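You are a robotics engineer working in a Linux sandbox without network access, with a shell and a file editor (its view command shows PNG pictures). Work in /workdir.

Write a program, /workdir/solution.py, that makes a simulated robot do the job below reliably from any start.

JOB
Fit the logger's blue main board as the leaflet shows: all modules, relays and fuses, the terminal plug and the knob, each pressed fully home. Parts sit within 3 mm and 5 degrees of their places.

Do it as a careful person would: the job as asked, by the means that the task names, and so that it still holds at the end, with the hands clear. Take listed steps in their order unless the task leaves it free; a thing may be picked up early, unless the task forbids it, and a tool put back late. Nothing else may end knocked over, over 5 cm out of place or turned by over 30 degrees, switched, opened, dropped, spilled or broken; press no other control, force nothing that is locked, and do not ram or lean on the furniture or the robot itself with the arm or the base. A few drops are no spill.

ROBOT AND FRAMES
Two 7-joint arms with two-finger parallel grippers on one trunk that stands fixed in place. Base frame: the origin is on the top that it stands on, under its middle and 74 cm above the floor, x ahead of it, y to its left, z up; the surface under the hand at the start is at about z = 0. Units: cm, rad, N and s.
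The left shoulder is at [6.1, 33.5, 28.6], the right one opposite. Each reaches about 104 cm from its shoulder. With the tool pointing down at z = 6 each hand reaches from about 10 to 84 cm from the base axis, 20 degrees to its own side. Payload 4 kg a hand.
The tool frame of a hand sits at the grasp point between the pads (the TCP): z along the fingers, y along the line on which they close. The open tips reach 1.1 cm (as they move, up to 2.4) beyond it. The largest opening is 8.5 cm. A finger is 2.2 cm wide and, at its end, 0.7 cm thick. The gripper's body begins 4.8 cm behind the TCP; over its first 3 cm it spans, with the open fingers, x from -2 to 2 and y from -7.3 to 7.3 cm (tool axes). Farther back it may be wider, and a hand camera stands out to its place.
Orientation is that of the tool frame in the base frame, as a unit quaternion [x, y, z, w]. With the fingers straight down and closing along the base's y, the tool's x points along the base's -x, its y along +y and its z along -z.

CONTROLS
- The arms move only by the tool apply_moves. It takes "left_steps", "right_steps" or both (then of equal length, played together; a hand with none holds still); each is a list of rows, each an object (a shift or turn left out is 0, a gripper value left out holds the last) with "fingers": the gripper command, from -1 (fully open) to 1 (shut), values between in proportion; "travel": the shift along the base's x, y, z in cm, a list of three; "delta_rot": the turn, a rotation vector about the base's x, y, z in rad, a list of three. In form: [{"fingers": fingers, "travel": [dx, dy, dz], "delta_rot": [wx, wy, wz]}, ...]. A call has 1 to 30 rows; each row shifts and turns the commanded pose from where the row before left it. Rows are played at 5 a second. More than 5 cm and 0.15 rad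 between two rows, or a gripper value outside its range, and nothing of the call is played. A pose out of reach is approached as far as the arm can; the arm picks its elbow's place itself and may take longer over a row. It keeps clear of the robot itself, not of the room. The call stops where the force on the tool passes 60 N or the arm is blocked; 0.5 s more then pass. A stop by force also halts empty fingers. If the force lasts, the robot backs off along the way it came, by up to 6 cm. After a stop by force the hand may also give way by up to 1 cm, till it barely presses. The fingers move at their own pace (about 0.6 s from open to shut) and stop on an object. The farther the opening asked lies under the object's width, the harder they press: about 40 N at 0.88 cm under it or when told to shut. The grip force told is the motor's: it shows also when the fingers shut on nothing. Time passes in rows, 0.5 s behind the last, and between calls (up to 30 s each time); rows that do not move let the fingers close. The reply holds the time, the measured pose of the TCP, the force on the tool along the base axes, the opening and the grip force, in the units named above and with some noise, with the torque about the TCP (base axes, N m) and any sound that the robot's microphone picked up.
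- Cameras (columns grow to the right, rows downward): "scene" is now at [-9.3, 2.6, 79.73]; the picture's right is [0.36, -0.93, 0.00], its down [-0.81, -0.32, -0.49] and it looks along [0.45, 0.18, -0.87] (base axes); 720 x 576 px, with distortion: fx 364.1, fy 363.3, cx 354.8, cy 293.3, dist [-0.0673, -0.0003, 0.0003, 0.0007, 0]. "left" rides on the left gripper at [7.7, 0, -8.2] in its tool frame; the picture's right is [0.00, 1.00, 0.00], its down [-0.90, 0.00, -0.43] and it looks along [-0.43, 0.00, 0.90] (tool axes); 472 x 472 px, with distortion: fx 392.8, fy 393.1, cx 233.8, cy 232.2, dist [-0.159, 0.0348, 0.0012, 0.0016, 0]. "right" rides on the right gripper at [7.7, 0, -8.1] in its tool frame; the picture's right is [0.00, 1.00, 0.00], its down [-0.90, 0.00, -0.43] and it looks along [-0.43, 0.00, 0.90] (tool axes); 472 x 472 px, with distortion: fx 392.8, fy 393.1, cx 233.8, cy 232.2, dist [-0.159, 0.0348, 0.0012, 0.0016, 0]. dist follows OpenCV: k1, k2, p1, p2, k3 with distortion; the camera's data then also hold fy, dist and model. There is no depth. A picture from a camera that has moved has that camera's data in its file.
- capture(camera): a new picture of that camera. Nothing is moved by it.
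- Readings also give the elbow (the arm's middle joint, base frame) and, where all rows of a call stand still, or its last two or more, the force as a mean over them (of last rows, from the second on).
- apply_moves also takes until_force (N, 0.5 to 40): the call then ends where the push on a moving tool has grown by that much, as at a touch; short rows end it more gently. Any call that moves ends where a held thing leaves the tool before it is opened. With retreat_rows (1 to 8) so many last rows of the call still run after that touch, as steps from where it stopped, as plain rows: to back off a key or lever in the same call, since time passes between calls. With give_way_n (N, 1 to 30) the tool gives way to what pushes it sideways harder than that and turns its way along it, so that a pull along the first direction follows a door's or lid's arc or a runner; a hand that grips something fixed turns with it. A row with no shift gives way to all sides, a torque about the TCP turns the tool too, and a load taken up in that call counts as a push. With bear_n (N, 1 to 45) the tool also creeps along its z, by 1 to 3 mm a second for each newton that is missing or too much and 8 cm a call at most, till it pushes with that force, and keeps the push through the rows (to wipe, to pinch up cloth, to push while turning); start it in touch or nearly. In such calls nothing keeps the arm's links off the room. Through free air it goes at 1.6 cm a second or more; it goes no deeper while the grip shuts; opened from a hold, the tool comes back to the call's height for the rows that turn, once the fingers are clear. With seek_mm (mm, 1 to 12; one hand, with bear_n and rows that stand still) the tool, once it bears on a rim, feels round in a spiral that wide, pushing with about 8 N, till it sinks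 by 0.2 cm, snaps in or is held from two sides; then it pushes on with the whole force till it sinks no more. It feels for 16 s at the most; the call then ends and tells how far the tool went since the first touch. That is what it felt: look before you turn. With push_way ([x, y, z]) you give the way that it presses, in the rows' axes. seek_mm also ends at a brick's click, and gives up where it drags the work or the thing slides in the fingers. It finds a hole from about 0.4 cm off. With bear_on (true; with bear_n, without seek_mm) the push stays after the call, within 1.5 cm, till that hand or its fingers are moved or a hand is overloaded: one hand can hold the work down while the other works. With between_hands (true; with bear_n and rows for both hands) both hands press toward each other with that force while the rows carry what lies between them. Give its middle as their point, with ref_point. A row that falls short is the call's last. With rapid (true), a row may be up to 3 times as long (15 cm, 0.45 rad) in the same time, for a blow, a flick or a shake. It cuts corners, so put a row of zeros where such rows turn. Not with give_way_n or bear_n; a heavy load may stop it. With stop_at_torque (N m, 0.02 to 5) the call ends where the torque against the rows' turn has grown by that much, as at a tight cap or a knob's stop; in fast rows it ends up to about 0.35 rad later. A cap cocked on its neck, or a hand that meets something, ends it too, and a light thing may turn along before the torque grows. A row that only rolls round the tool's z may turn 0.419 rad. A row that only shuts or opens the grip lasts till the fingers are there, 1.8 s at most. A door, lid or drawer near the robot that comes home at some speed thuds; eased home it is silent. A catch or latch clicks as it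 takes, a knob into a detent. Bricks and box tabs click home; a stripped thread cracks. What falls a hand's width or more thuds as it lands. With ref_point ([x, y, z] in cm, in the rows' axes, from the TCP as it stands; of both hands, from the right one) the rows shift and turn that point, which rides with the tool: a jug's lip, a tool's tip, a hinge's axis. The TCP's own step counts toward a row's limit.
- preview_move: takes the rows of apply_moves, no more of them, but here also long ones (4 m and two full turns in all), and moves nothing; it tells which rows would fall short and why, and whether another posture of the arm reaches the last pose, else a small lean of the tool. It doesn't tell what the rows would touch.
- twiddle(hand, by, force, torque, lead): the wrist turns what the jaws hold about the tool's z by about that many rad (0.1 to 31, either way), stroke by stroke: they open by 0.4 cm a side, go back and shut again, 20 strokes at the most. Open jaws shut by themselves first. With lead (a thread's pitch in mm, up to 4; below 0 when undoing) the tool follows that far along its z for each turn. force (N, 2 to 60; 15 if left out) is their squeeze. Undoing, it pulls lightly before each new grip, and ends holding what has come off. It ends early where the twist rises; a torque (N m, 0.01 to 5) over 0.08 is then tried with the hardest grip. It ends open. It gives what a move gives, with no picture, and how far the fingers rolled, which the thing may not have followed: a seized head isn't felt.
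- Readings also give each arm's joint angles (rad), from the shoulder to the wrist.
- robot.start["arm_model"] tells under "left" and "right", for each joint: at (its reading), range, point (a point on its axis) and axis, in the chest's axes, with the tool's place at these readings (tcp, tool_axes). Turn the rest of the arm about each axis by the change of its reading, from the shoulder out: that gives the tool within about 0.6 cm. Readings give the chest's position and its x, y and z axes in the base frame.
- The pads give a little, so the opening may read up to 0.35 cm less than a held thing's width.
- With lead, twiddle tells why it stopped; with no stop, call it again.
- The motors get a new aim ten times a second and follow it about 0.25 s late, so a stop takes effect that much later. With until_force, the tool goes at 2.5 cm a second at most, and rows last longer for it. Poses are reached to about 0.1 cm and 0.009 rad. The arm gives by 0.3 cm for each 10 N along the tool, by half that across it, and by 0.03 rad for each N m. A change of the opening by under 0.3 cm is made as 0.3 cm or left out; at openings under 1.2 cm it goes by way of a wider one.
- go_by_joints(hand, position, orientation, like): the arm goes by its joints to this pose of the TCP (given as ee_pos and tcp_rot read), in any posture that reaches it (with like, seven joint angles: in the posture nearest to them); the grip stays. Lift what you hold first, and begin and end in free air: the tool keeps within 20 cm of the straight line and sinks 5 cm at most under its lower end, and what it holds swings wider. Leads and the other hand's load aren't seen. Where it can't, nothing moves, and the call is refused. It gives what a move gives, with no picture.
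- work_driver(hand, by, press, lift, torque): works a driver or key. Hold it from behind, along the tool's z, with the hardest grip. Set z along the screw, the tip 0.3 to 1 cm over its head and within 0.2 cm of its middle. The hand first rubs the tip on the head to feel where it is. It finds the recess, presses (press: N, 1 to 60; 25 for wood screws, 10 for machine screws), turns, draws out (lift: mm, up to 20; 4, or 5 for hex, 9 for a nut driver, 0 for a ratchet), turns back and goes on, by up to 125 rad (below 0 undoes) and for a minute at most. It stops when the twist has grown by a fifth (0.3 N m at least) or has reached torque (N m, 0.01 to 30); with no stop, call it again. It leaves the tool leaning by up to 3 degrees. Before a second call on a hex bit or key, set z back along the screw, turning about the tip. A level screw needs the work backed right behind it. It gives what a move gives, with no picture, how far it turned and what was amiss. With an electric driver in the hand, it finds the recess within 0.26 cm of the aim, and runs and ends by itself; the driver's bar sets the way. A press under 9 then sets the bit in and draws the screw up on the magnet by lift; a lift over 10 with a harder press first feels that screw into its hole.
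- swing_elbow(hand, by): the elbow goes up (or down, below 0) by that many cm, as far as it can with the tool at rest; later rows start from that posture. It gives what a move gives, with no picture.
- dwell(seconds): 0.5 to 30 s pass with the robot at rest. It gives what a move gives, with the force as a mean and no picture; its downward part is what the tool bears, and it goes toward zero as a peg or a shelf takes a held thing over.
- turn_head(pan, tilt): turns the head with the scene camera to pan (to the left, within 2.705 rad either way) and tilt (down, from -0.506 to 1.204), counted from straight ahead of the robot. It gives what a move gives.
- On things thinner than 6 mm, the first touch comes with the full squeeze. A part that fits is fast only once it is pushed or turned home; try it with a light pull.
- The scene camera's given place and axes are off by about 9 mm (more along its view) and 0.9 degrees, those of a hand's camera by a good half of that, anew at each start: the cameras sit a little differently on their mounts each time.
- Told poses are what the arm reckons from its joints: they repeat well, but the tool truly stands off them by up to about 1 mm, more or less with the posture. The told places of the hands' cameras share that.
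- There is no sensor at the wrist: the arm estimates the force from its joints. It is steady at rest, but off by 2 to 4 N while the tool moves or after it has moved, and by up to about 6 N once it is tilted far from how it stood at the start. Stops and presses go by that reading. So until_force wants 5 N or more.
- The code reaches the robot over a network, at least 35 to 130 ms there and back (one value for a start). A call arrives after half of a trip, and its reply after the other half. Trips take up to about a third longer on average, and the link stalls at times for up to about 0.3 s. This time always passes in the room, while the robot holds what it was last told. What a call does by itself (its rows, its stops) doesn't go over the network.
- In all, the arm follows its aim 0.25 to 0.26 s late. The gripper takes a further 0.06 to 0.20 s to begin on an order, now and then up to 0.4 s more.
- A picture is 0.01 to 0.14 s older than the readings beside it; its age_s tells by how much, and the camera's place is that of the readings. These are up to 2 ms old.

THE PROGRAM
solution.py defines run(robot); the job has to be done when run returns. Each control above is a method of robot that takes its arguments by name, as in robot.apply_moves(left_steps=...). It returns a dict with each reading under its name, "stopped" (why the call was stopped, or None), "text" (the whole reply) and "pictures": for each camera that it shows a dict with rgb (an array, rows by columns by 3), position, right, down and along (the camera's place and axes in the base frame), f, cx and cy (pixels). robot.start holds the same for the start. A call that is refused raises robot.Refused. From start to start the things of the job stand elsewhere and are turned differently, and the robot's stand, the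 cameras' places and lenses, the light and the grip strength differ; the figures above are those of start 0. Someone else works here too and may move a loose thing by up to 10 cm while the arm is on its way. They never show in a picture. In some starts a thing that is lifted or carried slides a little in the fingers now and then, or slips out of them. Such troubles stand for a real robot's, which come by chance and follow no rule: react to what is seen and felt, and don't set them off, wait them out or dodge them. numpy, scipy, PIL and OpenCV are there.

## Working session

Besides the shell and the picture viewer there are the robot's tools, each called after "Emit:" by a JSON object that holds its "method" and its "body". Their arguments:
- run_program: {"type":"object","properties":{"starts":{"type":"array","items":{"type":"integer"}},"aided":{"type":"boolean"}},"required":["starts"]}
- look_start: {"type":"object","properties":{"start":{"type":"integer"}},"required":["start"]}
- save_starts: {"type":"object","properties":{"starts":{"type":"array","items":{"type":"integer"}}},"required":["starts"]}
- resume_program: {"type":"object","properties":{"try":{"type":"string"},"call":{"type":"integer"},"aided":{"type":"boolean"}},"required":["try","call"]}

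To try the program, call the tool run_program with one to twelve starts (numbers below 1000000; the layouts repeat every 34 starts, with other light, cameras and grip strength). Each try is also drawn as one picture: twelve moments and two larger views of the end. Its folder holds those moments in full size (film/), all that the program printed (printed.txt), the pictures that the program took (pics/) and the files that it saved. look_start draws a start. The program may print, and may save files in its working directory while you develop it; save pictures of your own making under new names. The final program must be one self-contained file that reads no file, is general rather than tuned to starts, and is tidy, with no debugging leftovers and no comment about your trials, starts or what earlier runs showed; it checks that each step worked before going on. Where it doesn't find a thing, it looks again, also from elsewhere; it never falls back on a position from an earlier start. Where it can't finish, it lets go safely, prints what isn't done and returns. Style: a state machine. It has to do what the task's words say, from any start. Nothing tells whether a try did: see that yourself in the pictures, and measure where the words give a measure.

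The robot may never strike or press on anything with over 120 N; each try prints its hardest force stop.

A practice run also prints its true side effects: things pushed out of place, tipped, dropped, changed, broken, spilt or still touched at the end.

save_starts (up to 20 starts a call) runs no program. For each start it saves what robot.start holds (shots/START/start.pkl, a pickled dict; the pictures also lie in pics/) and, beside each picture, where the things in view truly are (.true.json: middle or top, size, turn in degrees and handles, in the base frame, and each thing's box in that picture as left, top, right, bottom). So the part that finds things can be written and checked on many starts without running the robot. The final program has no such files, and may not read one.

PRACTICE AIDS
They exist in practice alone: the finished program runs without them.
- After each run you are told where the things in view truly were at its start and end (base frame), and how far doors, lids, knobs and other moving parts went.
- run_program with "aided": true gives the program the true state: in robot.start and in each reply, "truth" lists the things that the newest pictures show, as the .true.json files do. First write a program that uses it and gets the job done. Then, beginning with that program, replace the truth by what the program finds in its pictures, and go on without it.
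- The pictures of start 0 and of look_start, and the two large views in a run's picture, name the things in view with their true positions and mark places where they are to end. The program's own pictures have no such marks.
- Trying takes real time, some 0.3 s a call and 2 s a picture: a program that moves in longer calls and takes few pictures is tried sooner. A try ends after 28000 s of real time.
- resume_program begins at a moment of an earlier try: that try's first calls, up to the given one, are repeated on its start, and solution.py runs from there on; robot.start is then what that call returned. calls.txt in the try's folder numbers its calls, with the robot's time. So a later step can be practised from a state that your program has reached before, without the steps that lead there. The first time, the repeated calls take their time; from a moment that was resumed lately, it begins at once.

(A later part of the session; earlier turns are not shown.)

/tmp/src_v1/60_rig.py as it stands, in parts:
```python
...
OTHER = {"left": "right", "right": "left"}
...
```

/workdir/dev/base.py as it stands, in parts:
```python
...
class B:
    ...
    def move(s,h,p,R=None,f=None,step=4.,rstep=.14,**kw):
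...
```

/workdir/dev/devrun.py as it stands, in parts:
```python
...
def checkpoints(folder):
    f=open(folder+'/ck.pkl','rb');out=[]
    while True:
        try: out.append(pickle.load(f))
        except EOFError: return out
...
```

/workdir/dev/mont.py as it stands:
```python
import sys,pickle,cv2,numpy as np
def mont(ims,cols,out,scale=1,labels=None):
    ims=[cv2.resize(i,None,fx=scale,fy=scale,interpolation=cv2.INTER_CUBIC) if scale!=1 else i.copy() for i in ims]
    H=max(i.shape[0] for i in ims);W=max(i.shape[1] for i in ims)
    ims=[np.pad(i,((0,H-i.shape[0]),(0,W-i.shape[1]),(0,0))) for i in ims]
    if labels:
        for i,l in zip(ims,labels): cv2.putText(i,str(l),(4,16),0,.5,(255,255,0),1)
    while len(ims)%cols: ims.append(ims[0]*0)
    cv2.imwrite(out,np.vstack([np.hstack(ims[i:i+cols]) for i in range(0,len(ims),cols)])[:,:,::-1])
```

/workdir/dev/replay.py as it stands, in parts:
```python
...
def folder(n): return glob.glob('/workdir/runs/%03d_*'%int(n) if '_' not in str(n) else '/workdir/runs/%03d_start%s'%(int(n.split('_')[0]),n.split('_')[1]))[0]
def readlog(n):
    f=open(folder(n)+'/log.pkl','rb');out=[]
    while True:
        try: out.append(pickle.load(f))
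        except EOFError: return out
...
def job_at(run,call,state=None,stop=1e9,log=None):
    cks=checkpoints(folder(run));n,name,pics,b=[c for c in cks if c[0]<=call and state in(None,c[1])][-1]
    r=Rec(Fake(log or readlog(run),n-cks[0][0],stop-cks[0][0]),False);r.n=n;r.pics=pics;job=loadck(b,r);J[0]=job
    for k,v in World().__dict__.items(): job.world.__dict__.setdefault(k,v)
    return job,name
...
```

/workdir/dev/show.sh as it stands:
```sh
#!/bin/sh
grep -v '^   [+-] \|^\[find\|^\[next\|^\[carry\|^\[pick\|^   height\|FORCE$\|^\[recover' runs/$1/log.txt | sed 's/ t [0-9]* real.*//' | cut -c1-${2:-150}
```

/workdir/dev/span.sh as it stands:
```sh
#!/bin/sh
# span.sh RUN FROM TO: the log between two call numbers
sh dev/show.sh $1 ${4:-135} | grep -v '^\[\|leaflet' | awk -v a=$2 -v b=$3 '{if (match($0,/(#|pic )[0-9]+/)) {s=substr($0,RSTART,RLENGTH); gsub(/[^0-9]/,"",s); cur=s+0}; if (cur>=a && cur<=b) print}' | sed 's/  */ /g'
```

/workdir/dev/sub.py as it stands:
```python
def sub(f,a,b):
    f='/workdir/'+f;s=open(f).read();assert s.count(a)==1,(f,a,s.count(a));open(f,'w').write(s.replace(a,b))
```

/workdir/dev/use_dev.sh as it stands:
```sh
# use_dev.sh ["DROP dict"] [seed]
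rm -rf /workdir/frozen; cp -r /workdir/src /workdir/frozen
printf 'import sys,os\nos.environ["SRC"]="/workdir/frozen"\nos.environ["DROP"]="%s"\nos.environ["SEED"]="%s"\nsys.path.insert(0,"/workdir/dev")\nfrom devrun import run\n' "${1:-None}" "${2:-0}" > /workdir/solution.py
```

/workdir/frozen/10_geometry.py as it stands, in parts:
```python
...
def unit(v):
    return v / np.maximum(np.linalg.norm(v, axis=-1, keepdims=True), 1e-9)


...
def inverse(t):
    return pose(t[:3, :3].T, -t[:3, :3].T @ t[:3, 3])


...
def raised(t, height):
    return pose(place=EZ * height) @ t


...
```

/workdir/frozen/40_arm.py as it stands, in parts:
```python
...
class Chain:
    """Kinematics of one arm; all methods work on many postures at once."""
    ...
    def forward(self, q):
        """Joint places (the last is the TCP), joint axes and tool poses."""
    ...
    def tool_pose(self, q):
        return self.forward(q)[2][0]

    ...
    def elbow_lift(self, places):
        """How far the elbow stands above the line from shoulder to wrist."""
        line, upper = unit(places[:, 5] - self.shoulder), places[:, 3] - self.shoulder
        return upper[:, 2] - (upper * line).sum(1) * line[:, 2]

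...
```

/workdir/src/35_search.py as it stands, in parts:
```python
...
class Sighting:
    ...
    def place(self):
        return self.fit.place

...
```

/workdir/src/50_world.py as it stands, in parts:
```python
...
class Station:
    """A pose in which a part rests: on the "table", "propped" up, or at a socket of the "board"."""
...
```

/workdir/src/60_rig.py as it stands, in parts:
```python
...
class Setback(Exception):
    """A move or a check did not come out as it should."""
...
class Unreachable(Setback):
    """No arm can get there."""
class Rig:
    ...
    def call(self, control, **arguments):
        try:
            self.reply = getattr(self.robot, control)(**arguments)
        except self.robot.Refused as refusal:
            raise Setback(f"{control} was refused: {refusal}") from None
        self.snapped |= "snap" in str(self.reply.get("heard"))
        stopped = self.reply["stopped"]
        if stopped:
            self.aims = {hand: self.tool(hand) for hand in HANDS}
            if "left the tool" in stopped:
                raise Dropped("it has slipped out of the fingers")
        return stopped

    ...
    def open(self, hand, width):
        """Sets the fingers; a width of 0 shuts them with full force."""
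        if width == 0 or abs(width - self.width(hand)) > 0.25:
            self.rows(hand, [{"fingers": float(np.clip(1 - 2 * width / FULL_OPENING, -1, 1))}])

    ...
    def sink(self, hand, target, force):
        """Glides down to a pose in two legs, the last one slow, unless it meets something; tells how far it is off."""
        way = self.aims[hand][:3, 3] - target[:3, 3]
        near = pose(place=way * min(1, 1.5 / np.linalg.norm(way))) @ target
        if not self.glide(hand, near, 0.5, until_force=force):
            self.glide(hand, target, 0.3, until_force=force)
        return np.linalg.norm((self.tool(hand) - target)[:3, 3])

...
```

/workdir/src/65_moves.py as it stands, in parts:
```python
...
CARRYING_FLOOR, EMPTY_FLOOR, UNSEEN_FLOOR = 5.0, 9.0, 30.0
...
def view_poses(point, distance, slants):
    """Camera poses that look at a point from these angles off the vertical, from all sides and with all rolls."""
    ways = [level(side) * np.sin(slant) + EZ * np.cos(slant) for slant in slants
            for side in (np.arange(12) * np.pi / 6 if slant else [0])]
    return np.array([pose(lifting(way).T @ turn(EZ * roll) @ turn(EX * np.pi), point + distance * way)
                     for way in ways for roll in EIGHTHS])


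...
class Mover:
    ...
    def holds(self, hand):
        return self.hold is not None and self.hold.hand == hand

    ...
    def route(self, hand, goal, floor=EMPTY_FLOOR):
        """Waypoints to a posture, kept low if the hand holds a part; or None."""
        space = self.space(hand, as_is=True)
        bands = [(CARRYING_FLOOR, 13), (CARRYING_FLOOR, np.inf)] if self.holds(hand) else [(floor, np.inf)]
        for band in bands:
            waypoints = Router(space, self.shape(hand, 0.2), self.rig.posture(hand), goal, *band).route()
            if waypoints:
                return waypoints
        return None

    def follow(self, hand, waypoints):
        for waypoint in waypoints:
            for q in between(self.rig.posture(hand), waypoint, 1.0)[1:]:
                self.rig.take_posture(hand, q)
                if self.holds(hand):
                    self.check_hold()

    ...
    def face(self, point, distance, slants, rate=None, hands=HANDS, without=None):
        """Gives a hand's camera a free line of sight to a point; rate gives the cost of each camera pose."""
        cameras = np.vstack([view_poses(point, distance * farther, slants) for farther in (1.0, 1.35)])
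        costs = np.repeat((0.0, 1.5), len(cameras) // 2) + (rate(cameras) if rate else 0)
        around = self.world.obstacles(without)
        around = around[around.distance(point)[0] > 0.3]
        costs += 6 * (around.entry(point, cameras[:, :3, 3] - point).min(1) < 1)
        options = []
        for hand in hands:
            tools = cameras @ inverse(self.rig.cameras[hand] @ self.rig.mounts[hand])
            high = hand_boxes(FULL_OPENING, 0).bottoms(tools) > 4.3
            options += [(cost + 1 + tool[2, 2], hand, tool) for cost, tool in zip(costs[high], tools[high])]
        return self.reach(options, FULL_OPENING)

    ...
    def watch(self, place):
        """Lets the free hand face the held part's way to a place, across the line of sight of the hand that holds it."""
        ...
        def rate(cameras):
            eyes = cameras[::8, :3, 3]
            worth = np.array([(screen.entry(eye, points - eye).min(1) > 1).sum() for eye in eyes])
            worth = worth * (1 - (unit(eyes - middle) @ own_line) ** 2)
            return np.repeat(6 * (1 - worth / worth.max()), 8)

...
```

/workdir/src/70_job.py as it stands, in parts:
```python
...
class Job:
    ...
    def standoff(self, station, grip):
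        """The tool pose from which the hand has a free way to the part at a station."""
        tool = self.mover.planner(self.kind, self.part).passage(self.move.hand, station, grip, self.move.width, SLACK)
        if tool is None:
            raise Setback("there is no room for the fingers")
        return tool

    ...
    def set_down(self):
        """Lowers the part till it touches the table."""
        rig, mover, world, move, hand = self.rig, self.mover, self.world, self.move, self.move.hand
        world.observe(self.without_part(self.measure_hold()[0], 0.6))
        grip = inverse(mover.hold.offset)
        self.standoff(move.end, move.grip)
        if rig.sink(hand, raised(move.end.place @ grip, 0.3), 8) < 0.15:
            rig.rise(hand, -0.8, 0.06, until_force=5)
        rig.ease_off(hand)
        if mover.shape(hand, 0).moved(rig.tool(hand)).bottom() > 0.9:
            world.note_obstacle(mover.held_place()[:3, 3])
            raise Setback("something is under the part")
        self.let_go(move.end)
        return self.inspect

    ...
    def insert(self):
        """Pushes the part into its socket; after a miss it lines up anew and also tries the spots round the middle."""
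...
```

```bash
cd /workdir && export OMP_NUM_THREADS=1 OPENBLAS_NUM_THREADS=1 && cat > /tmp/t.py <<'X'
import sys;sys.path.insert(0,'/workdir/dev')
from replay import *
import glob
for f in sorted(glob.glob('runs/0[12]*')):
    try: log=readlog(f[5:8]+'_'+f.split('start')[1])
    except Exception as e: continue
    if not log or len(log[0])!=3 or log[0][0]!='start': continue
    last=log[0][2];ch={h:Chain(last['arm_model'][h],np.array(last['chest position'])) for h in HANDS} if 'arm_model' in last else None
    n=0
    for k,(name,kw,o) in enumerate(log):
        if name=='go_by_joints':
            n+=1;h=kw['hand'];q0=np.array(last[h+'_joint angles']);q1=np.array(kw['like'])
            if isinstance(o,str) and ch:
                L=np.linspace(q0,q1,9);P,_,T=ch[h].forward(L)
                print(f,k,h,o[:60],'\n  ',q0,'\n  ',q1,'\n   tcp',T[0,:3,3],T[-1,:3,3],'z',T[:,2,3],'elbow lift',ch[h].elbow_lift(P), 'other',last[OTHER[h]+'_ee_pos'])
        if isinstance(o,dict) and 'left_width' in o: last=o
    print(f,n,'legs')
X
python3 /tmp/t.py
```

```text
runs/012_start4 122 legs
runs/013_start4 857 right it found no way there; nothing moved 
   [-2.85 -0.97  0.62  1.51 -0.94 -1.3   2.07] 
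   [-2.57 -0.47  1.37  1.93 -0.52 -0.97  1.54] 
   tcp [32.95 19.16 78.69] [-6.86 25.41 69.13] z [78.69 79.42 79.6  79.2  78.21 76.66 74.57 72.04 69.13] elbow lift [-5.35 -2.79 -0.09  2.71  5.54  8.34 11.05 13.61 15.98] other [47.08, 60.93, 79.79]
runs/013_start4 504 legs
runs/015_start0 251 legs
runs/015_start1 300 legs
runs/016_start0 0 legs
runs/017_start0 284 legs
runs/017_start1 231 legs
runs/017_start2 344 legs
runs/018_start0 73 legs
runs/020_start1 251 legs
runs/020_start12 280 legs
runs/020_start2 76 left it found no way there; nothing moved 
   [ 2.57  0.42 -0.12  1.71  0.06  0.95 -1.56] 
   [ 2.55  0.89  0.91  1.48  0.12  0.75 -1.24] 
   tcp [-34.34  11.83  19.44] [ -3.   -28.3   19.06] z [19.44 17.46 15.76 14.49 13.82 13.86 14.71 16.44 19.06] elbow lift [23.95 24.29 24.38 24.2  23.7  22.85 21.65 20.09 18.2 ] other [47.76, -61.42, 66.2]
runs/020_start2 260 legs
runs/021_start1 428 legs
runs/021_start12 545 right it found no way there; nothing moved 
   [ 1.34  0.79  0.06  1.84 -1.19 -0.38  0.69] 
   [ 0.97  0.56  0.15  1.92 -0.83  0.53 -0.05] 
   tcp [33.89 24.95  8.21] [31.48 11.51 11.31] z [ 8.21  8.23  8.36  8.59  8.92  9.35  9.88 10.53 11.31] elbow lift [28.04 28.09 28.12 28.12 28.1  28.07 28.01 27.92 27.82] other [47.8, 61.32, 66.15]
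runs/021_start12 324 legs
```

```bash
cd /workdir && export OMP_NUM_THREADS=1 OPENBLAS_NUM_THREADS=1 && python3 - <<'X'
import sys;sys.path.insert(0,'/workdir/dev')
from sub import sub
sub('src/60_rig.py','raise Setback(f"{control} was refused: {refusal}") from None','raise Unreachable(f"{control} was refused: {refusal}") from None')
sub('src/65_moves.py','''            if waypoints:
                self.follow(hand, waypoints)
                self.rig.open(hand, width)
                return hand
''','''            if waypoints:
                with suppress(Unreachable):
                    self.follow(hand, waypoints)
                    self.rig.open(hand, width)
                    return hand
''')
sub('src/65_moves.py','''        bands = [(CARRYING_FLOOR, 13), (CARRYING_FLOOR, np.inf)] if self.holds(hand) else [(floor, np.inf)]
        for band in bands:
''','''        ceilings = (13, 20, np.inf, np.inf, np.inf) if self.holds(hand) else (np.inf, np.inf)
        for band in [(CARRYING_FLOOR if self.holds(hand) else floor, ceiling) for ceiling in ceilings]:
''')
sub('src/70_job.py','''        grip = inverse(mover.hold.offset)
        self.standoff(move.end, move.grip)
        if rig.sink(hand, raised(move.end.place @ grip, 0.3), 8) < 0.15:
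''','''        grip, hover = inverse(mover.hold.offset), Station(raised(move.end.place, 0.3))
        self.standoff(hover, grip)
        if rig.sink(hand, hover.place @ grip, 8) < 0.15:
''')
X
cat > /tmp/t.py <<'X'
import sys;sys.path.insert(0,'/workdir/dev')
from replay import *
for run in ('21_1','21_12','20_2'):
  log=readlog(run);seen=set()
  cks=checkpoints(folder(run))
  for a,b in zip(cks,cks[1:]):
    if a[1]=='carry' and b[1]=='line_up':
        job,name=job_at(run,b[0],'line_up',log=log);m=job.mover;h=job.move.hand;o=OTHER[h];out=[]
        m.follow=lambda hand,w:out.append((hand,w));job.rig.open=lambda *a:None
        t=time.time()
        try:
            m.watch(job.move.end.place);q=out[-1][1][-1];cam=job.rig.chains[o].tool_pose(q)@job.rig.cameras[o]@job.rig.mounts[o]
            mid=job.move.end.place[:3,3]+2.5*EZ;v=cam[:3,3]-mid;own=(job.move.end.place@job.move.grip@job.rig.cameras[h])[:3,3]-mid
            print(run,b[0],job.step,h,'dist %.0f slant %.0f angle %.0f legs %d'%(np.linalg.norm(v),np.degrees(np.arccos(unit(v)[2])),np.degrees(np.arccos(unit(v)@unit(own))),len(out[-1][1])),'%.1fs'%(time.time()-t))
        except Unreachable: print(run,b[0],job.step,'unreachable %.1fs'%(time.time()-t))
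X
python3 /tmp/t.py
```

```text
21_1 111 0 right dist 32 slant 72 angle 92 legs 4 0.9s
21_1 179 1 right dist 32 slant 60 angle 83 legs 2 0.8s
21_1 216 2 right dist 33 slant 71 angle 115 legs 1 0.5s
21_1 263 3 right dist 32 slant 72 angle 113 legs 1 0.4s
21_1 368 4 left dist 33 slant 70 angle 101 legs 2 0.4s
21_1 405 5 right dist 24 slant 70 angle 85 legs 1 0.3s
21_1 538 5 left dist 33 slant 70 angle 37 legs 2 0.4s
21_1 601 6 left dist 32 slant 49 angle 100 legs 1 0.2s
21_1 679 6 right dist 32 slant 60 angle 110 legs 1 0.3s
21_1 746 7 right dist 24 slant 72 angle 116 legs 1 0.2s
21_1 890 8 right dist 24 slant 71 angle 91 legs 1 0.2s
21_1 929 9 left dist 33 slant 71 angle 35 legs 2 0.7s
21_12 99 0 left dist 32 slant 72 angle 76 legs 2 0.4s
21_12 129 0 left dist 32 slant 72 angle 77 legs 2 0.5s
21_12 166 1 right dist 32 slant 49 angle 86 legs 3 0.9s
21_12 201 2 left dist 33 slant 71 angle 57 legs 1 0.6s
21_12 241 3 right dist 32 slant 72 angle 97 legs 1 0.4s
21_12 312 4 right dist 33 slant 70 angle 92 legs 2 0.6s
21_12 385 5 right dist 33 slant 70 angle 82 legs 1 0.7s
21_12 507 6 right dist 24 slant 60 angle 111 legs 2 0.2s
21_12 576 7 right dist 24 slant 60 angle 113 legs 2 0.3s
21_12 617 7 right dist 24 slant 60 angle 116 legs 2 0.3s
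21_12 697 8 right dist 32 slant 49 angle 121 legs 2 0.5s
21_12 739 9 left dist 33 slant 71 angle 114 legs 2 0.6s
21_12 775 9 left dist 33 slant 71 angle 114 legs 3 0.7s
20_2 117 0 right dist 32 slant 72 angle 95 legs 5 1.9s
20_2 192 1 right dist 32 slant 60 angle 83 legs 2 0.6s
20_2 226 2 left dist 33 slant 60 angle 96 legs 4 1.5s
20_2 262 3 right dist 32 slant 60 angle 100 legs 4 1.7s
20_2 310 4 left dist 33 slant 70 angle 78 legs 5 0.8s
20_2 365 5 right dist 33 slant 47 angle 96 legs 2 0.4s
20_2 402 6 left dist 24 slant 60 angle 107 legs 4 0.8s
20_2 470 7 right dist 24 slant 60 angle 127 legs 4 1.0s
20_2 525 8 right dist 24 slant 60 angle 119 legs 3 1.2s
20_2 562 9 unreachable 1.6s
```

```bash
cd /workdir && export OMP_NUM_THREADS=1 OPENBLAS_NUM_THREADS=1 && python3 - <<'X'
import sys;sys.path.insert(0,'/workdir/dev')
from sub import sub
sub('src/65_moves.py','''        cameras = np.vstack([view_poses(point, distance * farther, slants) for farther in (1.0, 1.35)])
        costs = np.repeat((0.0, 1.5), len(cameras) // 2) + (rate(cameras) if rate else 0)
''','''        cameras = np.vstack([view_poses(point, distance * farther, slants) for farther in (1.0, 1.17, 1.4)])
        costs = np.repeat((0.0, 0.8, 1.8), len(cameras) // 3) + (rate(cameras) if rate else 0)
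''')
X
python3 /tmp/t.py | cut -d' ' -f5- | paste - - - ; sh dev/use_dev.sh
```

```text
dist 34 slant 72 angle 92 legs 3 1.1s	dist 28 slant 72 angle 92 legs 4 0.8s	dist 28 slant 71 angle 114 legs 1 0.6s
dist 28 slant 72 angle 113 legs 1 0.2s	dist 28 slant 70 angle 101 legs 2 0.3s	dist 24 slant 70 angle 85 legs 1 0.4s
dist 34 slant 70 angle 94 legs 3 1.0s	dist 28 slant 49 angle 100 legs 1 0.2s	dist 28 slant 60 angle 110 legs 2 0.2s
dist 24 slant 72 angle 116 legs 1 0.2s	dist 24 slant 71 angle 91 legs 1 0.2s	dist 34 slant 71 angle 35 legs 2 0.8s
dist 34 slant 72 angle 76 legs 2 0.7s	dist 28 slant 72 angle 77 legs 2 0.7s	dist 28 slant 60 angle 96 legs 5 1.6s
dist 34 slant 71 angle 57 legs 1 1.0s	dist 28 slant 72 angle 97 legs 1 0.5s	dist 28 slant 70 angle 92 legs 3 0.8s
dist 29 slant 47 angle 94 legs 2 1.0s	dist 24 slant 60 angle 111 legs 2 0.4s	dist 24 slant 60 angle 113 legs 2 0.5s
dist 24 slant 60 angle 116 legs 2 0.5s	dist 28 slant 48 angle 99 legs 2 0.6s	dist 28 slant 71 angle 114 legs 2 1.1s
dist 28 slant 71 angle 114 legs 3 1.7s	dist 28 slant 72 angle 95 legs 3 1.6s	dist 28 slant 60 angle 83 legs 2 0.7s
dist 34 slant 48 angle 87 legs 1 1.3s	dist 28 slant 72 angle 112 legs 3 1.7s	dist 29 slant 47 angle 55 legs 3 1.4s
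dist 29 slant 47 angle 96 legs 2 0.4s	dist 28 slant 60 angle 109 legs 2 1.1s	dist 24 slant 60 angle 127 legs 4 0.6s
dist 24 slant 60 angle 119 legs 3 0.8s	2.4s	
```

Emit:
{"method": "run_program", "body": {"starts": [1,31], "aided": true}}

```text
start 1: the program ran to its end; ended at 2304 s after 1200 calls; force stops 0; side effects: none; picture: runs/022_start1/film.png
truly, at the start (base frame, cm): blue main board middle [25.8, 3.4, 2.1], turned 93.0 degrees; display module middle [23.1, 33.9, 0.9], turned 8.0 degrees; controller module middle [11.8, 20.0, 0.9], turned -168.0 degrees; red driver module middle [33.1, -30.9, 1.4], turned -114.0 degrees; purple shunt module middle [27.2, -39.2, 1.0], turned 161.0 degrees; orange relay middle [23.5, -13.1, 1.1], turned 67.0 degrees; orange relay middle [22.0, -31.3, 1.1], turned 56.0 degrees; red blade fuse middle [48.8, 31.3, 0.2], turned 105.0 degrees; blue blade fuse middle [17.1, 27.5, 0.2], turned -79.0 degrees; green terminal plug middle [16.5, -24.6, 0.8], turned -82.0 degrees; silver knob middle [22.4, -19.4, 0.9], turned -155.0 degrees; logger leaflet middle [50.4, -16.9, 13.3], turned -89.0 degrees; fuse stand middle [27.5, 26.5, 0.6], turned -90.0 degrees
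truly, at the end (base frame, cm): blue main board middle [25.7, 3.4, 2.1], turned 93.0 degrees; display module middle [22.3, -3.0, 3.0], turned 94.0 degrees; controller module middle [27.5, -3.1, 3.0], turned 93.0 degrees; red driver module middle [21.9, 4.6, 3.4], turned 93.0 degrees; purple shunt module middle [27.1, 4.3, 3.0], turned 93.0 degrees; orange relay middle [25.5, 10.6, 4.0], turned 93.0 degrees; orange relay middle [21.1, 10.3, 4.0], turned 93.0 degrees; red blade fuse middle [31.6, -4.9, 3.2], turned 93.0 degrees; blue blade fuse middle [31.4, -0.9, 3.1], turned 93.0 degrees; green terminal plug middle [31.0, 4.5, 3.2], turned 93.0 degrees; silver knob middle [40.8, 23.8, 1.0], turned -135.0 degrees
Not fitted: knob (it is no longer where it was).SUMMARY calls 1200 pics 1198 t 2304 real 1284 (robot 950) fitted 9 setbacks 2:overlook:ure than planned x1; 2:carry:t of the fingers x1; 2:inspect:ger where it was x1; 9:insert: for the fingers x1; 9:set_down:t of the fingers x1; 9:pick: part as planned x5; 9:insert: into its socket x1; 9:inspect:ger where it was x4; 9:insert:ed by its socket x3;

start 31: the program ran to its end; ended at 1288 s after 651 calls; force stops 0; side effects: none; picture: runs/022_start31/film.png
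truly, at the start (base frame, cm): blue main board middle [42.9, 10.4, 2.1], turned 164.0 degrees; display module middle [77.9, -15.8, 0.9], turned 41.0 degrees; controller module middle [65.6, -8.1, 0.9], turned -131.0 degrees; red driver module middle [13.7, -3.1, 1.4], turned -74.0 degrees; purple shunt module middle [23.3, 25.0, 1.0], turned 167.0 degrees; orange relay middle [11.8, 11.9, 1.1], turned -75.0 degrees; orange relay middle [8.5, 6.0, 1.1], turned 44.0 degrees; red blade fuse middle [63.1, 12.8, 0.2], turned 87.0 degrees; blue blade fuse middle [74.4, 19.6, 0.2], turned -93.0 degrees; green terminal plug middle [15.6, 3.9, 0.8], turned 146.0 degrees; silver knob middle [24.2, 3.0, 0.9], turned -175.0 degrees; logger leaflet middle [48.2, -23.7, 13.3], turned -179.0 degrees; fuse stand middle [76.5, 2.5, 0.6], turned 180.0 degrees
truly, at the end (base frame, cm): blue main board middle [42.9, 10.4, 2.1], turned 164.0 degrees; display module middle [47.9, 5.0, 3.0], turned 165.0 degrees; controller module middle [49.6, 10.0, 2.9], turned 165.0 degrees; red driver module middle [40.6, 7.1, 3.4], turned 164.0 degrees; purple shunt module middle [42.6, 11.9, 3.1], turned 165.0 degrees; orange relay middle [34.9, 8.2, 4.0], turned 164.0 degrees; orange relay middle [36.1, 12.5, 4.0], turned 164.0 degrees; red blade fuse middle [52.7, 13.2, 3.1], turned -16.0 degrees; blue blade fuse middle [48.9, 14.3, 3.2], turned -17.0 degrees; green terminal plug middle [43.6, 15.7, 3.2], turned 164.0 degrees; silver knob middle [36.8, 16.6, 3.9], turned 26.0 degrees
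All parts are fitted.SUMMARY calls 651 pics 649 t 1288 real 713 (robot 520) fitted 10 setbacks 5:carry:t of the fingers x1; 6:pick: part as planned x1;
```

```bash
cd /workdir && grep -h 'watched\|held ' runs/022_start1/log.txt runs/022_start31/log.txt | grep watched | cut -c1-150; grep -n 'SETBACK' runs/022_start1/log.txt | cut -c1-120
```

```text
   watched [-0.   -0.   -0.08  0.04 -1.13  0.11] sup 0.80 n 568 pic 122 TRUE d[ 0.06 -0.04 -0.16] y93/93 t0/0
   watched [0.   0.   0.   0.07 0.15 0.04] sup 0.77 n 544 pic 125 TRUE d[ 0.08 -0.04 -0.08] y94/93 t0/0
   watched [ 0.01 -0.01 -0.   -0.07 -0.27  0.36] sup 0.76 n 328 pic 201 TRUE d[ 0.03 -0.1  -0.15] y93/93 t0/1
   watched [-0.01  0.    0.    0.41 -0.48 -0.03] sup 0.76 n 306 pic 204 TRUE d[ 0.1  -0.02 -0.08] y93/93 t0/1
   watched [ 0.01 -0.17 -0.   -0.1   0.21 -0.01] sup 0.73 n 473 pic 327 TRUE d[ 0.1   0.   -0.16] y93/93 t0/0
   watched [-0.02 -0.    0.04 -0.03  0.34  0.15] sup 0.71 n 501 pic 330 TRUE d[ 0.09  0.01 -0.13] y93/93 t0/0
   watched [-0.03 -0.01  0.01  0.36 -0.17  0.21] sup 0.71 n 197 pic 368 TRUE d[ 0.06  0.02 -0.1 ] y93/93 t0/0
   watched [ 0.03  0.01 -0.02 -0.24 -0.11 -0.13] sup 0.69 n 172 pic 371 TRUE d[ 0.1  -0.01 -0.08] y93/93 t0/0
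   watched [-0.02 -0.01  0.03  0.26 -0.62  0.21] sup 0.72 n 183 pic 376 TRUE d[ 0.11  0.01 -0.16] y93/93 t0/1
   watched [ 0.04  0.   -0.02  0.05  1.09 -0.14] sup 0.68 n 171 pic 379 TRUE d[ 0.15 -0.04 -0.11] y94/93 t1/1
   watched [ 0.07 -0.08 -0.1  -0.85 -0.12 -0.14] sup 0.76 n 310 pic 427 TRUE d[ 0.2   0.03 -0.05] y93/93 t0/1
   watched [-0.03 -0.03  0.02  0.31 -0.12  0.55] sup 0.82 n 331 pic 430 TRUE d[ 0.18  0.02 -0.12] y93/93 t1/1
   watched [ 0.01 -0.06 -0.04 -0.31 -0.57  0.12] sup 0.83 n 334 pic 435 TRUE d[ 0.21  0.05 -0.1 ] y93/93 t0/1
   watched [-0.01 -0.02 -0.02 -0.23 -0.19  0.4 ] sup 0.83 n 338 pic 438 TRUE d[ 0.1   0.03 -0.12] y93/93 t1/0
   watched [-0.05  0.    0.08 -0.02 -2.7  -0.06] sup 0.84 n 218 pic 514 TRUE d[ 0.11 -0.06 -0.08] y93/93 t0/2
   watched [ 0.02 -0.   -0.04 -0.06 -0.01  0.15] sup 0.84 n 204 pic 517 TRUE d[ 0.08 -0.01 -0.02] y93/93 t2/0
   watched [ 0.07 -0.   -0.11  0.24 -3.34  0.06] sup 0.83 n 143 pic 585 TRUE d[-0.01 -0.03 -0.05] y93/93 t2/3
   watched [-0.09  0.01  0.09  0.21  1.51  0.22] sup 0.76 n 148 pic 588 TRUE d[ 0.1  -0.06 -0.08] y93/93 t1/1
   watched [-0.06  0.    0.08  0.16 -1.58  0.12] sup 0.90 n 180 pic 663 TRUE d[ 0.02 -0.05 -0.07] y93/93 t1/1
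   watched [-0.03  0.    0.06  0.03  0.63 -0.06] sup 0.89 n 185 pic 666 TRUE d[ 0.05 -0.08 -0.06] y93/93 t1/0
   watched [ 0.05  0.01 -0.11 -0.4  -1.9   0.09] sup 0.78 n 274 pic 736 TRUE d[ 0.18 -0.07 -0.07] y93/93 t0/2
   watched [-0.02  0.01  0.03 -0.01 -0.01  0.29] sup 0.80 n 273 pic 739 TRUE d[ 0.23 -0.09 -0.1 ] y93/93 t1/1
   watched [-0.08 -0.    0.14 -0.04 -2.14 -0.04] sup 0.66 n 108 pic 780 TRUE d[ 0.09 -0.   -0.1 ] y8/93 t0/2
   watched [-0.32  0.02  0.49  0.06  5.83 -0.04] sup 0.59 n 110 pic 783 TRUE d[ 0.23 -0.3  -0.61] y8/93 t2/8
   watched [-0.46  0.01  0.56  0.44 -5.66 -0.1 ] sup 0.43 n 101 pic 787 TRUE d[ 0.61 -0.85 -1.23] y18/93 t13/6
   watched [  0.02  -0.08   0.11  -0.66 -11.51  -0.06] sup 0.47 n 103 pic 908 TRUE d[-0.01 -0.21 -0.36] y171/93 t80/10
   watched [-0.38 -0.08  0.63 -0.03  5.06  0.01] sup 0.35 n 70 pic 911 TRUE d[ 0.04 -0.45 -0.92] y161/93 t71/17
   watched [ -0.29   0.02   0.63  -0.29 -15.85  -0.03] sup 0.51 n 197 pic 916 TRUE d[ 0.08 -0.56 -0.95] y176/93 t83/16
   watched [  0.33  -0.05  -0.23   0.01 -15.92   0.02] sup 0.86 n 581 pic 919 TRUE d[-0.02 -0.05 -0.78] y161/93 t67/16
   watched [ 0.08  0.05 -0.35 -0.03 -9.96  0.01] sup 0.50 n 54 pic 923 TRUE d[ 0.02  0.09 -0.43] y151/94 t52/10
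   watched [  0.32   0.1   -0.29   0.17 -10.07   0.05] sup 0.50 n 97 pic 984 TRUE d[-0.59 -0.32  0.21] y-26/93 t0/0
   watched [ 0.07 -0.05 -0.16 -0.28 -2.76  0.14] sup 0.50 n 101 pic 987 TRUE d[-0.62 -0.38  0.4 ] y-26/93 t1/3
   watched [ 0.   -0.   -0.08 -0.2   1.03  0.21] sup 0.59 n 104 pic 991 TRUE d[-0.83 -0.48  0.06] y-38/93 t58/1
   watched [ 0.02 -0.02  0.11 -0.07  0.47  0.19] sup 0.52 n 101 pic 994 TRUE d[-0.85 -0.51  0.02] y-38/93 t58/1
   watched [ 0.04 -0.04 -0.02 -0.01 -1.33  0.15] sup 0.53 n 108 pic 997 TRUE d[-0.83 -0.6  -0.08] y-36/94 t57/2
   watched [-0.01 -0.02  0.02 -0.07  2.    0.21] sup 0.55 n 108 pic 1001 TRUE d[-0.88 -0.64 -0.07] y-37/93 t58/2
   watched [-0.06 -0.03  0.04  0.25 -4.94  0.05] sup 0.54 n 124 pic 1006 TRUE d[-1.06 -0.64 -0.44] y-36/94 t57/7
   watched [ -0.34  -0.1    0.53   0.27 -11.07  -0.02] sup 0.48 n 112 pic 1049 TRUE d[-0.16 -0.37 -0.65] y-26/93 t90/11
   watched [ 0.04 -0.02 -0.1  -0.39 -1.2   0.07] sup 0.52 n 84 pic 1052 TRUE d[-0.01 -0.16 -0.59] y-14/93 t78/7
   watched [-0.44 -0.06  0.64 -0.18 -7.58  0.08] sup 0.38 n 79 pic 1056 TRUE d[-0.3  -0.53 -1.28] y-28/94 t92/8
   watched [-0.41 -0.13  0.46 -0.04 -1.16 -0.02] sup 0.54 n 95 pic 1059 TRUE d[-0.61 -0.92 -1.92] y-68/94 t146/1
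   watched [-0.24  0.11  0.52  0.12 18.54 -0.06] sup 0.52 n 80 pic 1175 TRUE d[-0.11 -0.31 -0.19] y-151/94 t89/18
   watched [-0.41  0.01  0.6   0.14  8.73 -0.12] sup 0.56 n 185 pic 1178 TRUE d[-0.76 -0.68 -0.38] y-148/94 t90/9
   watched [ 0.06 -0.1  -0.    0.24 10.15 -0.18] sup 0.66 n 188 pic 1182 TRUE d[-0.78 -0.6  -0.3 ] y-148/94 t90/10
   watched [ 0.01  0.01 -0.04 -0.17 -0.12 -0.  ] sup 0.76 n 491 pic 96 TRUE d[-0.   -0.11 -0.09] y165/165 t0/0
   watched [ 0.01  0.   -0.04 -0.21  0.05 -0.02] sup 0.80 n 576 pic 99 TRUE d[ 0.04 -0.07 -0.1 ] y165/165 t1/0
   watched [ 0.02  0.01 -0.03 -0.   -0.04 -0.23] sup 0.68 n 281 pic 135 TRUE d[-0.03 -0.07 -0.13] y165/165 t0/0
   watched [ 0.    0.   -0.01  0.23  0.06 -0.1 ] sup 0.67 n 320 pic 138 TRUE d[-0.06 -0.01 -0.1 ] y165/165 t0/1
   watched [-0.04  0.01  0.06  0.18  0.02 -0.33] sup 0.70 n 334 pic 143 TRUE d[-0.02  0.02 -0.19] y165/165 t0/0
   watched [ 0.03  0.01 -0.07  0.01 -0.11 -0.3 ] sup 0.66 n 317 pic 146 TRUE d[-0.06 -0.09 -0.09] y165/165 t0/0
   watched [ 0.01  0.05 -0.02  0.01 -0.09  0.27] sup 0.70 n 462 pic 185 TRUE d[-0.15 -0.02 -0.01] y165/164 t2/2
   watched [-0.    0.06 -0.01 -0.01 -0.26 -0.16] sup 0.68 n 504 pic 188 TRUE d[-0.14  0.06 -0.06] y164/164 t0/0
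   watched [-0.01  0.05  0.   -0.2   0.29  0.18] sup 0.70 n 513 pic 193 TRUE d[-0.13  0.01 -0.06] y164/164 t0/0
   watched [-0.    0.06 -0.   -0.07 -0.35  0.14] sup 0.70 n 525 pic 196 TRUE d[-0.07  0.04 -0.07] y164/164 t1/0
   watched [-0.31  0.01  0.34  0.44 -8.46  0.15] sup 0.46 n 161 pic 239 TRUE d[-0.02 -0.44 -0.47] y164/165 t0/9
   watched [ 0.01  0.   -0.05  0.12 -1.73  0.01] sup 0.72 n 171 pic 242 TRUE d[-0.03 -0.11 -0.09] y165/165 t8/7
   watched [-0.04  0.02  0.07  0.57 -0.48  0.07] sup 0.83 n 308 pic 305 TRUE d[-0.13  0.07 -0.04] y164/164 t0/1
   watched [-0.06  0.02 -0.08 -0.06 -6.41 -0.38] sup 0.78 n 274 pic 308 TRUE d[-0.09  0.07 -0.13] y164/164 t2/1
   watched [-0.05  0.03  0.06 -0.09 -1.01  0.26] sup 0.75 n 338 pic 401 TRUE d[-0.09 -0.09 -0.06] y164/163 t2/2
   watched [-0.04  0.02  0.05 -0.2  -0.31  0.07] sup 0.82 n 358 pic 404 TRUE d[-0.14 -0.01 -0.1 ] y164/164 t0/0
   watched [-0.06  0.    0.06 -0.1   2.7  -0.15] sup 0.83 n 145 pic 495 TRUE d[-0.04 -0.18 -0.1 ] y-14/-15 t1/3
   watched [-0.02 -0.    0.03  0.31 -2.94  0.16] sup 0.82 n 207 pic 498 TRUE d[-0.02 -0.17 -0.01] y-15/-16 t2/3
   watched [-0.   -0.01 -0.02 -0.22 -1.19  0.49] sup 0.72 n 127 pic 539 TRUE d[-0.02 -0.09 -0.01] y-18/-15 t1/4
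   watched [-0.02 -0.   -0.01 -0.07  1.76  0.42] sup 0.84 n 207 pic 542 TRUE d[ 0.01 -0.08 -0.01] y-18/-16 t5/2
   watched [ 0.12  0.   -0.13 -0.22 -0.4  -0.15] sup 0.87 n 160 pic 586 TRUE d[-0.18  0.03 -0.03] y164/165 t0/0
   watched [-0.01  0.01 -0.01 -0.03 -0.42 -0.01] sup 0.78 n 144 pic 589 TRUE d[-0.1   0.04 -0.1 ] y164/164 t0/1
   watched [ 0.06 -0.   -0.06  0.94 -7.01  0.13] sup 0.80 n 287 pic 634 TRUE d[-0.13  0.05  0.02] y24/165 t0/7
   watched [-0.02  0.    0.04 -0.4  -4.91  0.16] sup 0.63 n 88 pic 637 TRUE d[-0.02 -0.04 -0.12] y24/164 t7/2
97:  !! SETBACK in overlook step 2 #219: the arm took another posture than planned
113:  !! SETBACK in carry step 2 #244: it has slipped out of the fingers
140:  !! SETBACK in inspect step 2 #296: it is no longer where it was
511:  !! SETBACK in insert step 9 #787: there is no room for the fingers
518:  !! SETBACK in set_down step 9 #795: it has slipped out of the fingers
533:  !! SETBACK in pick step 9 #820: the fingers did not close on the part as planned
547:  !! SETBACK in pick step 9 #842: the fingers did not close on the part as planned
626:  !! SETBACK in insert step 9 #941: the part does not go into its socket
639:  !! SETBACK in inspect step 9 #955: it is no longer where it was
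699:  !! SETBACK in insert step 9 #1006: the part has passed by its socket
711:  !! SETBACK in inspect step 9 #1022: it is no longer where it was
750:  !! SETBACK in insert step 9 #1059: the part has passed by its socket
761:  !! SETBACK in inspect step 9 #1073: it is no longer where it was
775:  !! SETBACK in pick step 9 #1096: the fingers did not close on the part as planned
789:  !! SETBACK in pick step 9 #1120: the fingers did not close on the part as planned
803:  !! SETBACK in pick step 9 #1146: the fingers did not close on the part as planned
836:  !! SETBACK in insert step 9 #1182: the part has passed by its socket
848:  !! SETBACK in inspect step 9 #1198: it is no longer where it was
```

```bash
cd /workdir && sh dev/span.sh 022_start1 745 945 | cut -c1-150 | head -120
```

```text
 measure knob (22.45 -19.56 -0.18 y-77.7 t1.6) g16.6 q0.65 s0.64 n234 sc0.64 lead 15.18 TRUE d[ 0.06 -0.14 -0.24] y-155 t0 pic 760
 settle table (22.42 -19.54 0.00 y-69.7 t0.0) TRUE d[ 0.02 -0.14 -0.06] y-155 t0
 plan left w2.02 0>0 board (29.86 11.22 3.01 y93.1 t0.0) cost 2.1
 confirm True (22.46 -19.57 -0.01 y-69.8 t0.0) TRUE d[ 0.06 -0.17 -0.07] y-155 t0 pic 766
 #770 shut w 2.04 F [-1.4, 0.1, 1.6]
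 gripped [ 0.03 -0.01 0.01 0.08 -0.03 -0.1 ] sup 0.42 n 35 marks 66 pic 771 TRUE d[ 0.12 -0.15 -0.08] y-155/-70 t0/0
 held [-0.22 0.05 -0.04 -0.27 0.12 0.13] sup 0.81 n 38 pic 779 TRUE d[0.05 0.06 0.04] y8/93 t0/0
 sight_board [-0.06 0.04 -0.05 -0.17 -0.11 0.19] sup 0.65 n 754
 sight_board [ 0.13 0.05 -0.05 0.06 -0.22 -0.05] sup 0.74 n 1299
 watched [-0.08 -0. 0.14 -0.04 -2.14 -0.04] sup 0.66 n 108 pic 780 TRUE d[ 0.09 -0. -0.1 ] y8/93 t0/2
 #781 rel [ 0.06 -0. 2.08 -0.03 -0.05 0.09] F [-1.9, 0.2, 2.5] w 2.04 10N
 held [ 0.04 -0.01 -0.08 0.18 2.17 -0.06] sup 0.69 n 34 pic 782 TRUE d[ 0.05 -0.06 -0.01] y8/93 t2/2
 sight_board [-0.07 0.03 -0.02 -0.14 0.03 0.14] sup 0.58 n 348
 sight_board [ 0.14 0.05 -0.04 0.06 -0.25 -0.07] sup 0.72 n 1226
 watched [-0.32 0.02 0.49 0.06 5.83 -0.04] sup 0.59 n 110 pic 783 TRUE d[ 0.23 -0.3 -0.61] y8/93 t2/8
 #784 rel [ 0.04 -0.09 1.68 0.12 -0.09 0.28] F [-0.8, -0.9, 0.5] w 2.04 7N
 #785 rel [ 0.01 -0.02 0.54 0.04 0.22 0.18] F [-1.5, 0.6, 2.1] w 2.0 20N
 held [ 0. -0.07 0. -0.04 -0.01 0.01] sup 0.13 n 6 pic 786 TRUE d[ 0.26 -0.46 -0.73] y18/93 t13/0
 sight_board [-0.08 0. 0. -0.17 -0.01 0.2 ] sup 0.55 n 250
 sight_board [ 0.14 0.04 -0.05 0.04 -0.25 -0.09] sup 0.74 n 1186
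 watched [-0.46 0.01 0.56 0.44 -5.66 -0.1 ] sup 0.43 n 101 pic 787 TRUE d[ 0.61 -0.85 -1.23] y18/93 t13/6
 !! SETBACK in insert step 9 #787: there is no room for the fingers
 held [-0.01 -0.04 -0. 0.07 0.01 -0.02] sup 0.70 n 35 pic 793 TRUE d[ 0.84 -0.25 -1.31] y59/135 t7/0
 #794 rel [-0.05 -0.01 1.86 -0.18 0.1 -0.09] F [-2.3, 1.2, 0.1] w 1.96 8N
 #795 apply_moves STOP stopped in row 1 (left hand): the held thing left the tool; the commanded pose is now the measured one
 !! SETBACK in set_down step 9 #795: it has slipped out of the fingers
 measure knob (41.29 23.72 -0.10 y-64.0 t10.6) g16.7 q0.64 s0.44 n189 sc0.54 lead 12.61 TRUE d[ 0.11 -0.01 -0.27] y106 t90 pic 809
 settle propped (41.29 23.72 0.18 y-64.0 t10.6) TRUE d[ 0.11 -0.01 0.01] y106 t90
 plan left w2.02 6h>5l board (29.86 11.22 3.01 y93.1 t0.0) cost 1.9
 confirm True (41.33 23.75 0.05 y-64.0 t10.7) TRUE d[ 0.14 0.02 -0.13] y106 t90 pic 814
 #818 shut w 2.55 F [-2.2, 1.8, 3.3]
 gripped [-0.03 -0.05 -0.01 -0.16 0.02 0.02] sup 0.31 n 56 marks 108 pic 819 TRUE d[-0.04 0.14 -0.12] y104/-64 t88/11
 !! SETBACK in pick step 9 #820: the fingers did not close on the part as planned
 measure knob (41.37 23.59 -0.18 y146.1 t10.0) g16.8 q0.64 s0.42 n195 sc0.53 lead 13.05 TRUE d[ 0.09 -0.03 -0.36] y106 t90 pic 831
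 settle propped (41.37 23.59 0.17 y146.1 t10.0) TRUE d[ 0.09 -0.03 -0. ] y106 t90
 plan left w2.02 10h>0 board (29.86 11.22 3.01 y93.1 t0.0) cost 1.7
 confirm True (41.42 23.70 0.08 y145.9 t10.0) TRUE d[ 0.14 0.08 -0.09] y106 t90 pic 836
 #840 shut w 2.59 F [-1.8, 1.0, 2.2]
 gripped [-0.01 -0.04 -0. 0.56 0.01 -0.09] sup 0.33 n 63 marks 133 pic 841 TRUE d[ 0.01 0.19 -0.09] y104/146 t88/10
 !! SETBACK in pick step 9 #842: the fingers did not close on the part as planned
 measure knob (41.49 23.63 -0.12 y23.9 t10.8) g16.8 q0.64 s0.47 n205 sc0.55 lead 12.92 TRUE d[ 0.08 0.02 -0.3 ] y106 t90 pic 853
 settle propped (41.49 23.63 0.19 y23.9 t10.8) TRUE d[0.08 0.02 0.02] y106 t90
 tumble right w2.02 rough 0 11l>0 (42.00 23.00 0.00 y0.0 t0.0) fall 0.0 lands 0
 confirm True (41.52 23.54 0.13 y23.9 t10.8) TRUE d[ 0.1 -0.06 -0.05] y106 t90 pic 863
 #867 shut w 2.04 F [1.0, -0.8, 2.6]
 gripped [-0.03 -0.1 -0.01 -0.15 0. -0.05] sup 0.48 n 52 marks 66 pic 868 TRUE d[ 0.18 -0.07 -0.14] y115/24 t91/11
 held [ 0. 0.01 0. 0.05 -0.01 -0. ] sup 0.91 n 60 pic 871 TRUE d[ 0.11 -0.09 -0.17] y105/0 t101/0
 #872 rel [ 0.07 -0.03 1.79 0.32 0.22 0.17] F [0.4, 0.1, 4.3] w 2.04 8N
 #873 rel [ 0.03 -0.03 0.33 0.32 0.22 0.17] F [0.7, -0.5, 4.0] w 2.04 8N
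 #874 rel [ 0.05 -0.04 0.16 0.32 0.22 0.17] F [1.1, -0.4, 4.0] w 2.04 5N
 measure knob (41.52 23.07 0.23 y-1.0 t9.6) g12.5 q0.55 s0.38 n117 sc0.46 lead 11.62 TRUE d[-0.14 0.06 0.05] y89 t90 pic 884
 settle propped (41.52 23.07 0.23 y-1.0 t9.6) TRUE d[-0.14 0.06 0.05] y89 t90
 board ('(49.54 -26.82 0.00 y91.2 t0.0)', 'g458.6 q-1.05 s0.26 n495 sc-0.80', ' TRUE d[ 23.74 -30.22 0.05] y93 t0')
 plan left w2.02 10l>0 board (29.86 11.22 3.01 y93.1 t0.0) cost 2.0
 confirm True (41.58 23.01 0.06 y-1.1 t9.6) TRUE d[-0.08 -0.01 -0.11] y89 t90 pic 894
 #898 shut w 2.00 F [-2.2, -0.6, 0.3]
 gripped [ 0. 0.06 -0. -0.06 0.01 0.04] sup 0.54 n 43 marks 51 pic 899 TRUE d[-0.08 -0.02 -0.11] y89/-1 t90/10
 held [-0.17 0.01 0.06 -0.29 1.7 0. ] sup 0.85 n 33 pic 907 TRUE d[ 0.07 -0.23 -0.25] y171/93 t80/2
 sight_board [-0.08 0.06 -0.07 -0.19 -0.04 0.1 ] sup 0.56 n 465
 sight_board [ 0.08 0.07 0.03 0.05 -0.13 0.13] sup 0.70 n 1058
 watched [ 0.02 -0.08 0.11 -0.66 -11.51 -0.06] sup 0.47 n 103 pic 908 TRUE d[-0.01 -0.21 -0.36] y171/93 t80/10
 #909 rel [ 0.05 -0.04 2.09 -0.12 0.1 0.09] F [-2.6, 1.3, 1.3] w 2.0 10N
 held [-0.06 0.1 -0.1 0.09 11.42 0.02] sup 0.81 n 29 pic 910 TRUE d[ 0.1 -0.18 -0.23] y161/93 t71/11
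 sight_board [-0.08 0.05 0. -0.15 0.01 0.09] sup 0.56 n 178
 sight_board [ 0.08 0.07 0.04 0.03 -0.13 0.11] sup 0.70 n 1034
 watched [-0.38 -0.08 0.63 -0.03 5.06 0.01] sup 0.35 n 70 pic 911 TRUE d[ 0.04 -0.45 -0.92] y161/93 t71/17
 #912 rel [-0.02 -0.03 1.63 -0.13 0.17 -0.07] F [-0.9, -1.1, 0.5] w 2.0 7N
 #913 rel [-0.01 -0.1 1.1 -0.3 0.18 -0.07] F [-0.7, 1.9, 0.8] w 2.0 20N
 held [-0.01 -0.02 -0.01 -0.03 -0. -0.01] sup 0.45 n 17 pic 915 TRUE d[ 0.06 -0.26 -0.33] y176/93 t83/0
 sight_board [-0.07 0.07 -0.04 -0.18 0.02 -0.05] sup 0.50 n 229
 sight_board [ 0.07 0.07 0.04 0.04 -0.11 0.11] sup 0.69 n 1043
 watched [ -0.29 0.02 0.63 -0.29 -15.85 -0.03] sup 0.51 n 197 pic 916 TRUE d[ 0.08 -0.56 -0.95] y176/93 t83/16
 #917 rel [ 0.06 0. 2.1 0.12 -0.01 0.01] F [-2.1, -0.2, -0.6] w 2.0 10N
 held [-0. -0.04 -0. -0.03 0. -0.01] sup 0.63 n 29 pic 918 TRUE d[ 0.04 -0.31 -1.08] y161/93 t67/0
 sight_board [-0.08 0.07 -0.02 -0.1 0.05 0.03] sup 0.59 n 179
 sight_board [ 0.08 0.07 0.04 0.03 -0.12 0.11] sup 0.70 n 1040
 watched [ 0.33 -0.05 -0.23 0.01 -15.92 0.02] sup 0.86 n 581 pic 919 TRUE d[-0.02 -0.05 -0.78] y161/93 t67/16
 #920 rel [-0. 0. 1.7 0.06 -0.09 0.17] F [-2.8, 1.0, 0.4] w 2.0 7N
 #921 rel [-0.15 -0.06 0.8 -0.03 0.16 0.23] F [-2.5, -1.1, 1.0] w 2.0 20N
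 held [ 0. 0.01 -0. -0.02 0. -0.02] sup 0.47 n 18 pic 922 TRUE d[-0.04 0.2 -0.77] y151/93 t52/0
 sight_board [-0.06 0.06 -0.04 -0.01 0.16 0.18] sup 0.64 n 110
 sight_board [ 0.08 0.07 0.04 0.01 -0.13 0.11] sup 0.69 n 952
 watched [ 0.08 0.05 -0.35 -0.03 -9.96 0.01] sup 0.50 n 54 pic 923 TRUE d[ 0.02 0.09 -0.43] y151/94 t52/10
 #924 rel [-0.26 -0.11 1.62 -0.16 9.84 0.19] F [-3.8, 0.9, -0.7] w 2.0 
 #925 rel [ 0.08 -0.02 1.57 0.1 2.94 0.27] F [-2.7, -0.5, 1.4] w 2.0 
 #926 rel [ 0.05 -0.04 1.41 0.03 3.02 0.24] F [-1.8, -0.2, 2.6] w 2.0 20N
 #927 rel [ 0.05 -0.02 1.41 0.1 2.94 0.27] F [-2.1, -0.2, 0.7] w 2.0 
 #929 rel [-0.35 -0.04 1.81 0.1 2.94 0.27] F [-2.6, -0.3, 0.3] w 2.0 20N
 #930 rel [-0.35 -0.04 1.81 0.1 2.94 0.27] F [-2.6, -0.4, 0.3] w 2.0 
 #932 rel [-0.03 0.16 1.89 0.1 2.94 0.27] F [-2.6, -0.2, 0.7] w 2.0 20N
 #933 rel [-0.06 0.16 1.6 0.1 2.94 0.27] F [-1.8, 0.9, 0.6] w 2.0 
 #935 rel [-0.22 -0.3 1.89 0.03 3.02 0.24] F [-3.2, -1.9, 1.8] w 2.0 20N
 #936 rel [-0.25 -0.26 1.62 0.03 3.02 0.24] F [-3.8, -1.2, 0.8] w 2.0 
 #938 rel [-0.27 0.17 1.84 0.07 2.96 0.34] F [-3.3, -1.3, -0.6] w 2.0 20N
 #939 rel [-0.28 0.16 1.85 0.03 3.02 0.24] F [-3.4, -1.3, -0.6] w 2.0 
 #941 rel [-0.04 -0.24 2.03 0.03 3.02 0.24] F [-3.6, 0.1, 1.1] w 2.0 20N
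 !! SETBACK in insert step 9 #941: the part does not go into its socket
 board None
```

```bash
cd /workdir && export OMP_NUM_THREADS=1 OPENBLAS_NUM_THREADS=1 && cat dev/pics.py; python3 dev/pics.py 22_1 "[771,779,780,782,783,787]" 1.2 3
```

```text
"""pics.py RUN "range(a,b)" [scale cols]: montage of the pictures of these call numbers"""
import sys,glob,cv2,pickle,os;sys.path.insert(0,'/workdir/dev')
from mont import mont
import numpy as np
n=sys.argv[1];d=glob.glob('/workdir/runs/%03d_*'%int(n) if '_' not in str(n) else '/workdir/runs/%03d_start%s'%(int(n.split('_')[0]),n.split('_')[1]))[0];sel=eval(sys.argv[2]);f=open(d+'/log.pkl','rb');n=pickle.load(open(d+'/ck.pkl','rb'))[0];ims=[];lab=[]
while n<=max(sel):
    try: name,kw,o=pickle.load(f)
    except EOFError: break
    if name=='capture' and n in sel: ims.append(np.clip(o['pictures'][kw['camera']]['rgb']*1.15,0,255).astype(np.uint8));lab.append('%d %s'%(n,kw['camera']))
    n+=1
mont(ims,min(len(ims),int(sys.argv[4]) if len(sys.argv)>4 else 4),'/workdir/viz/a.png',float(sys.argv[3]) if len(sys.argv)>3 else .7,lab)
```

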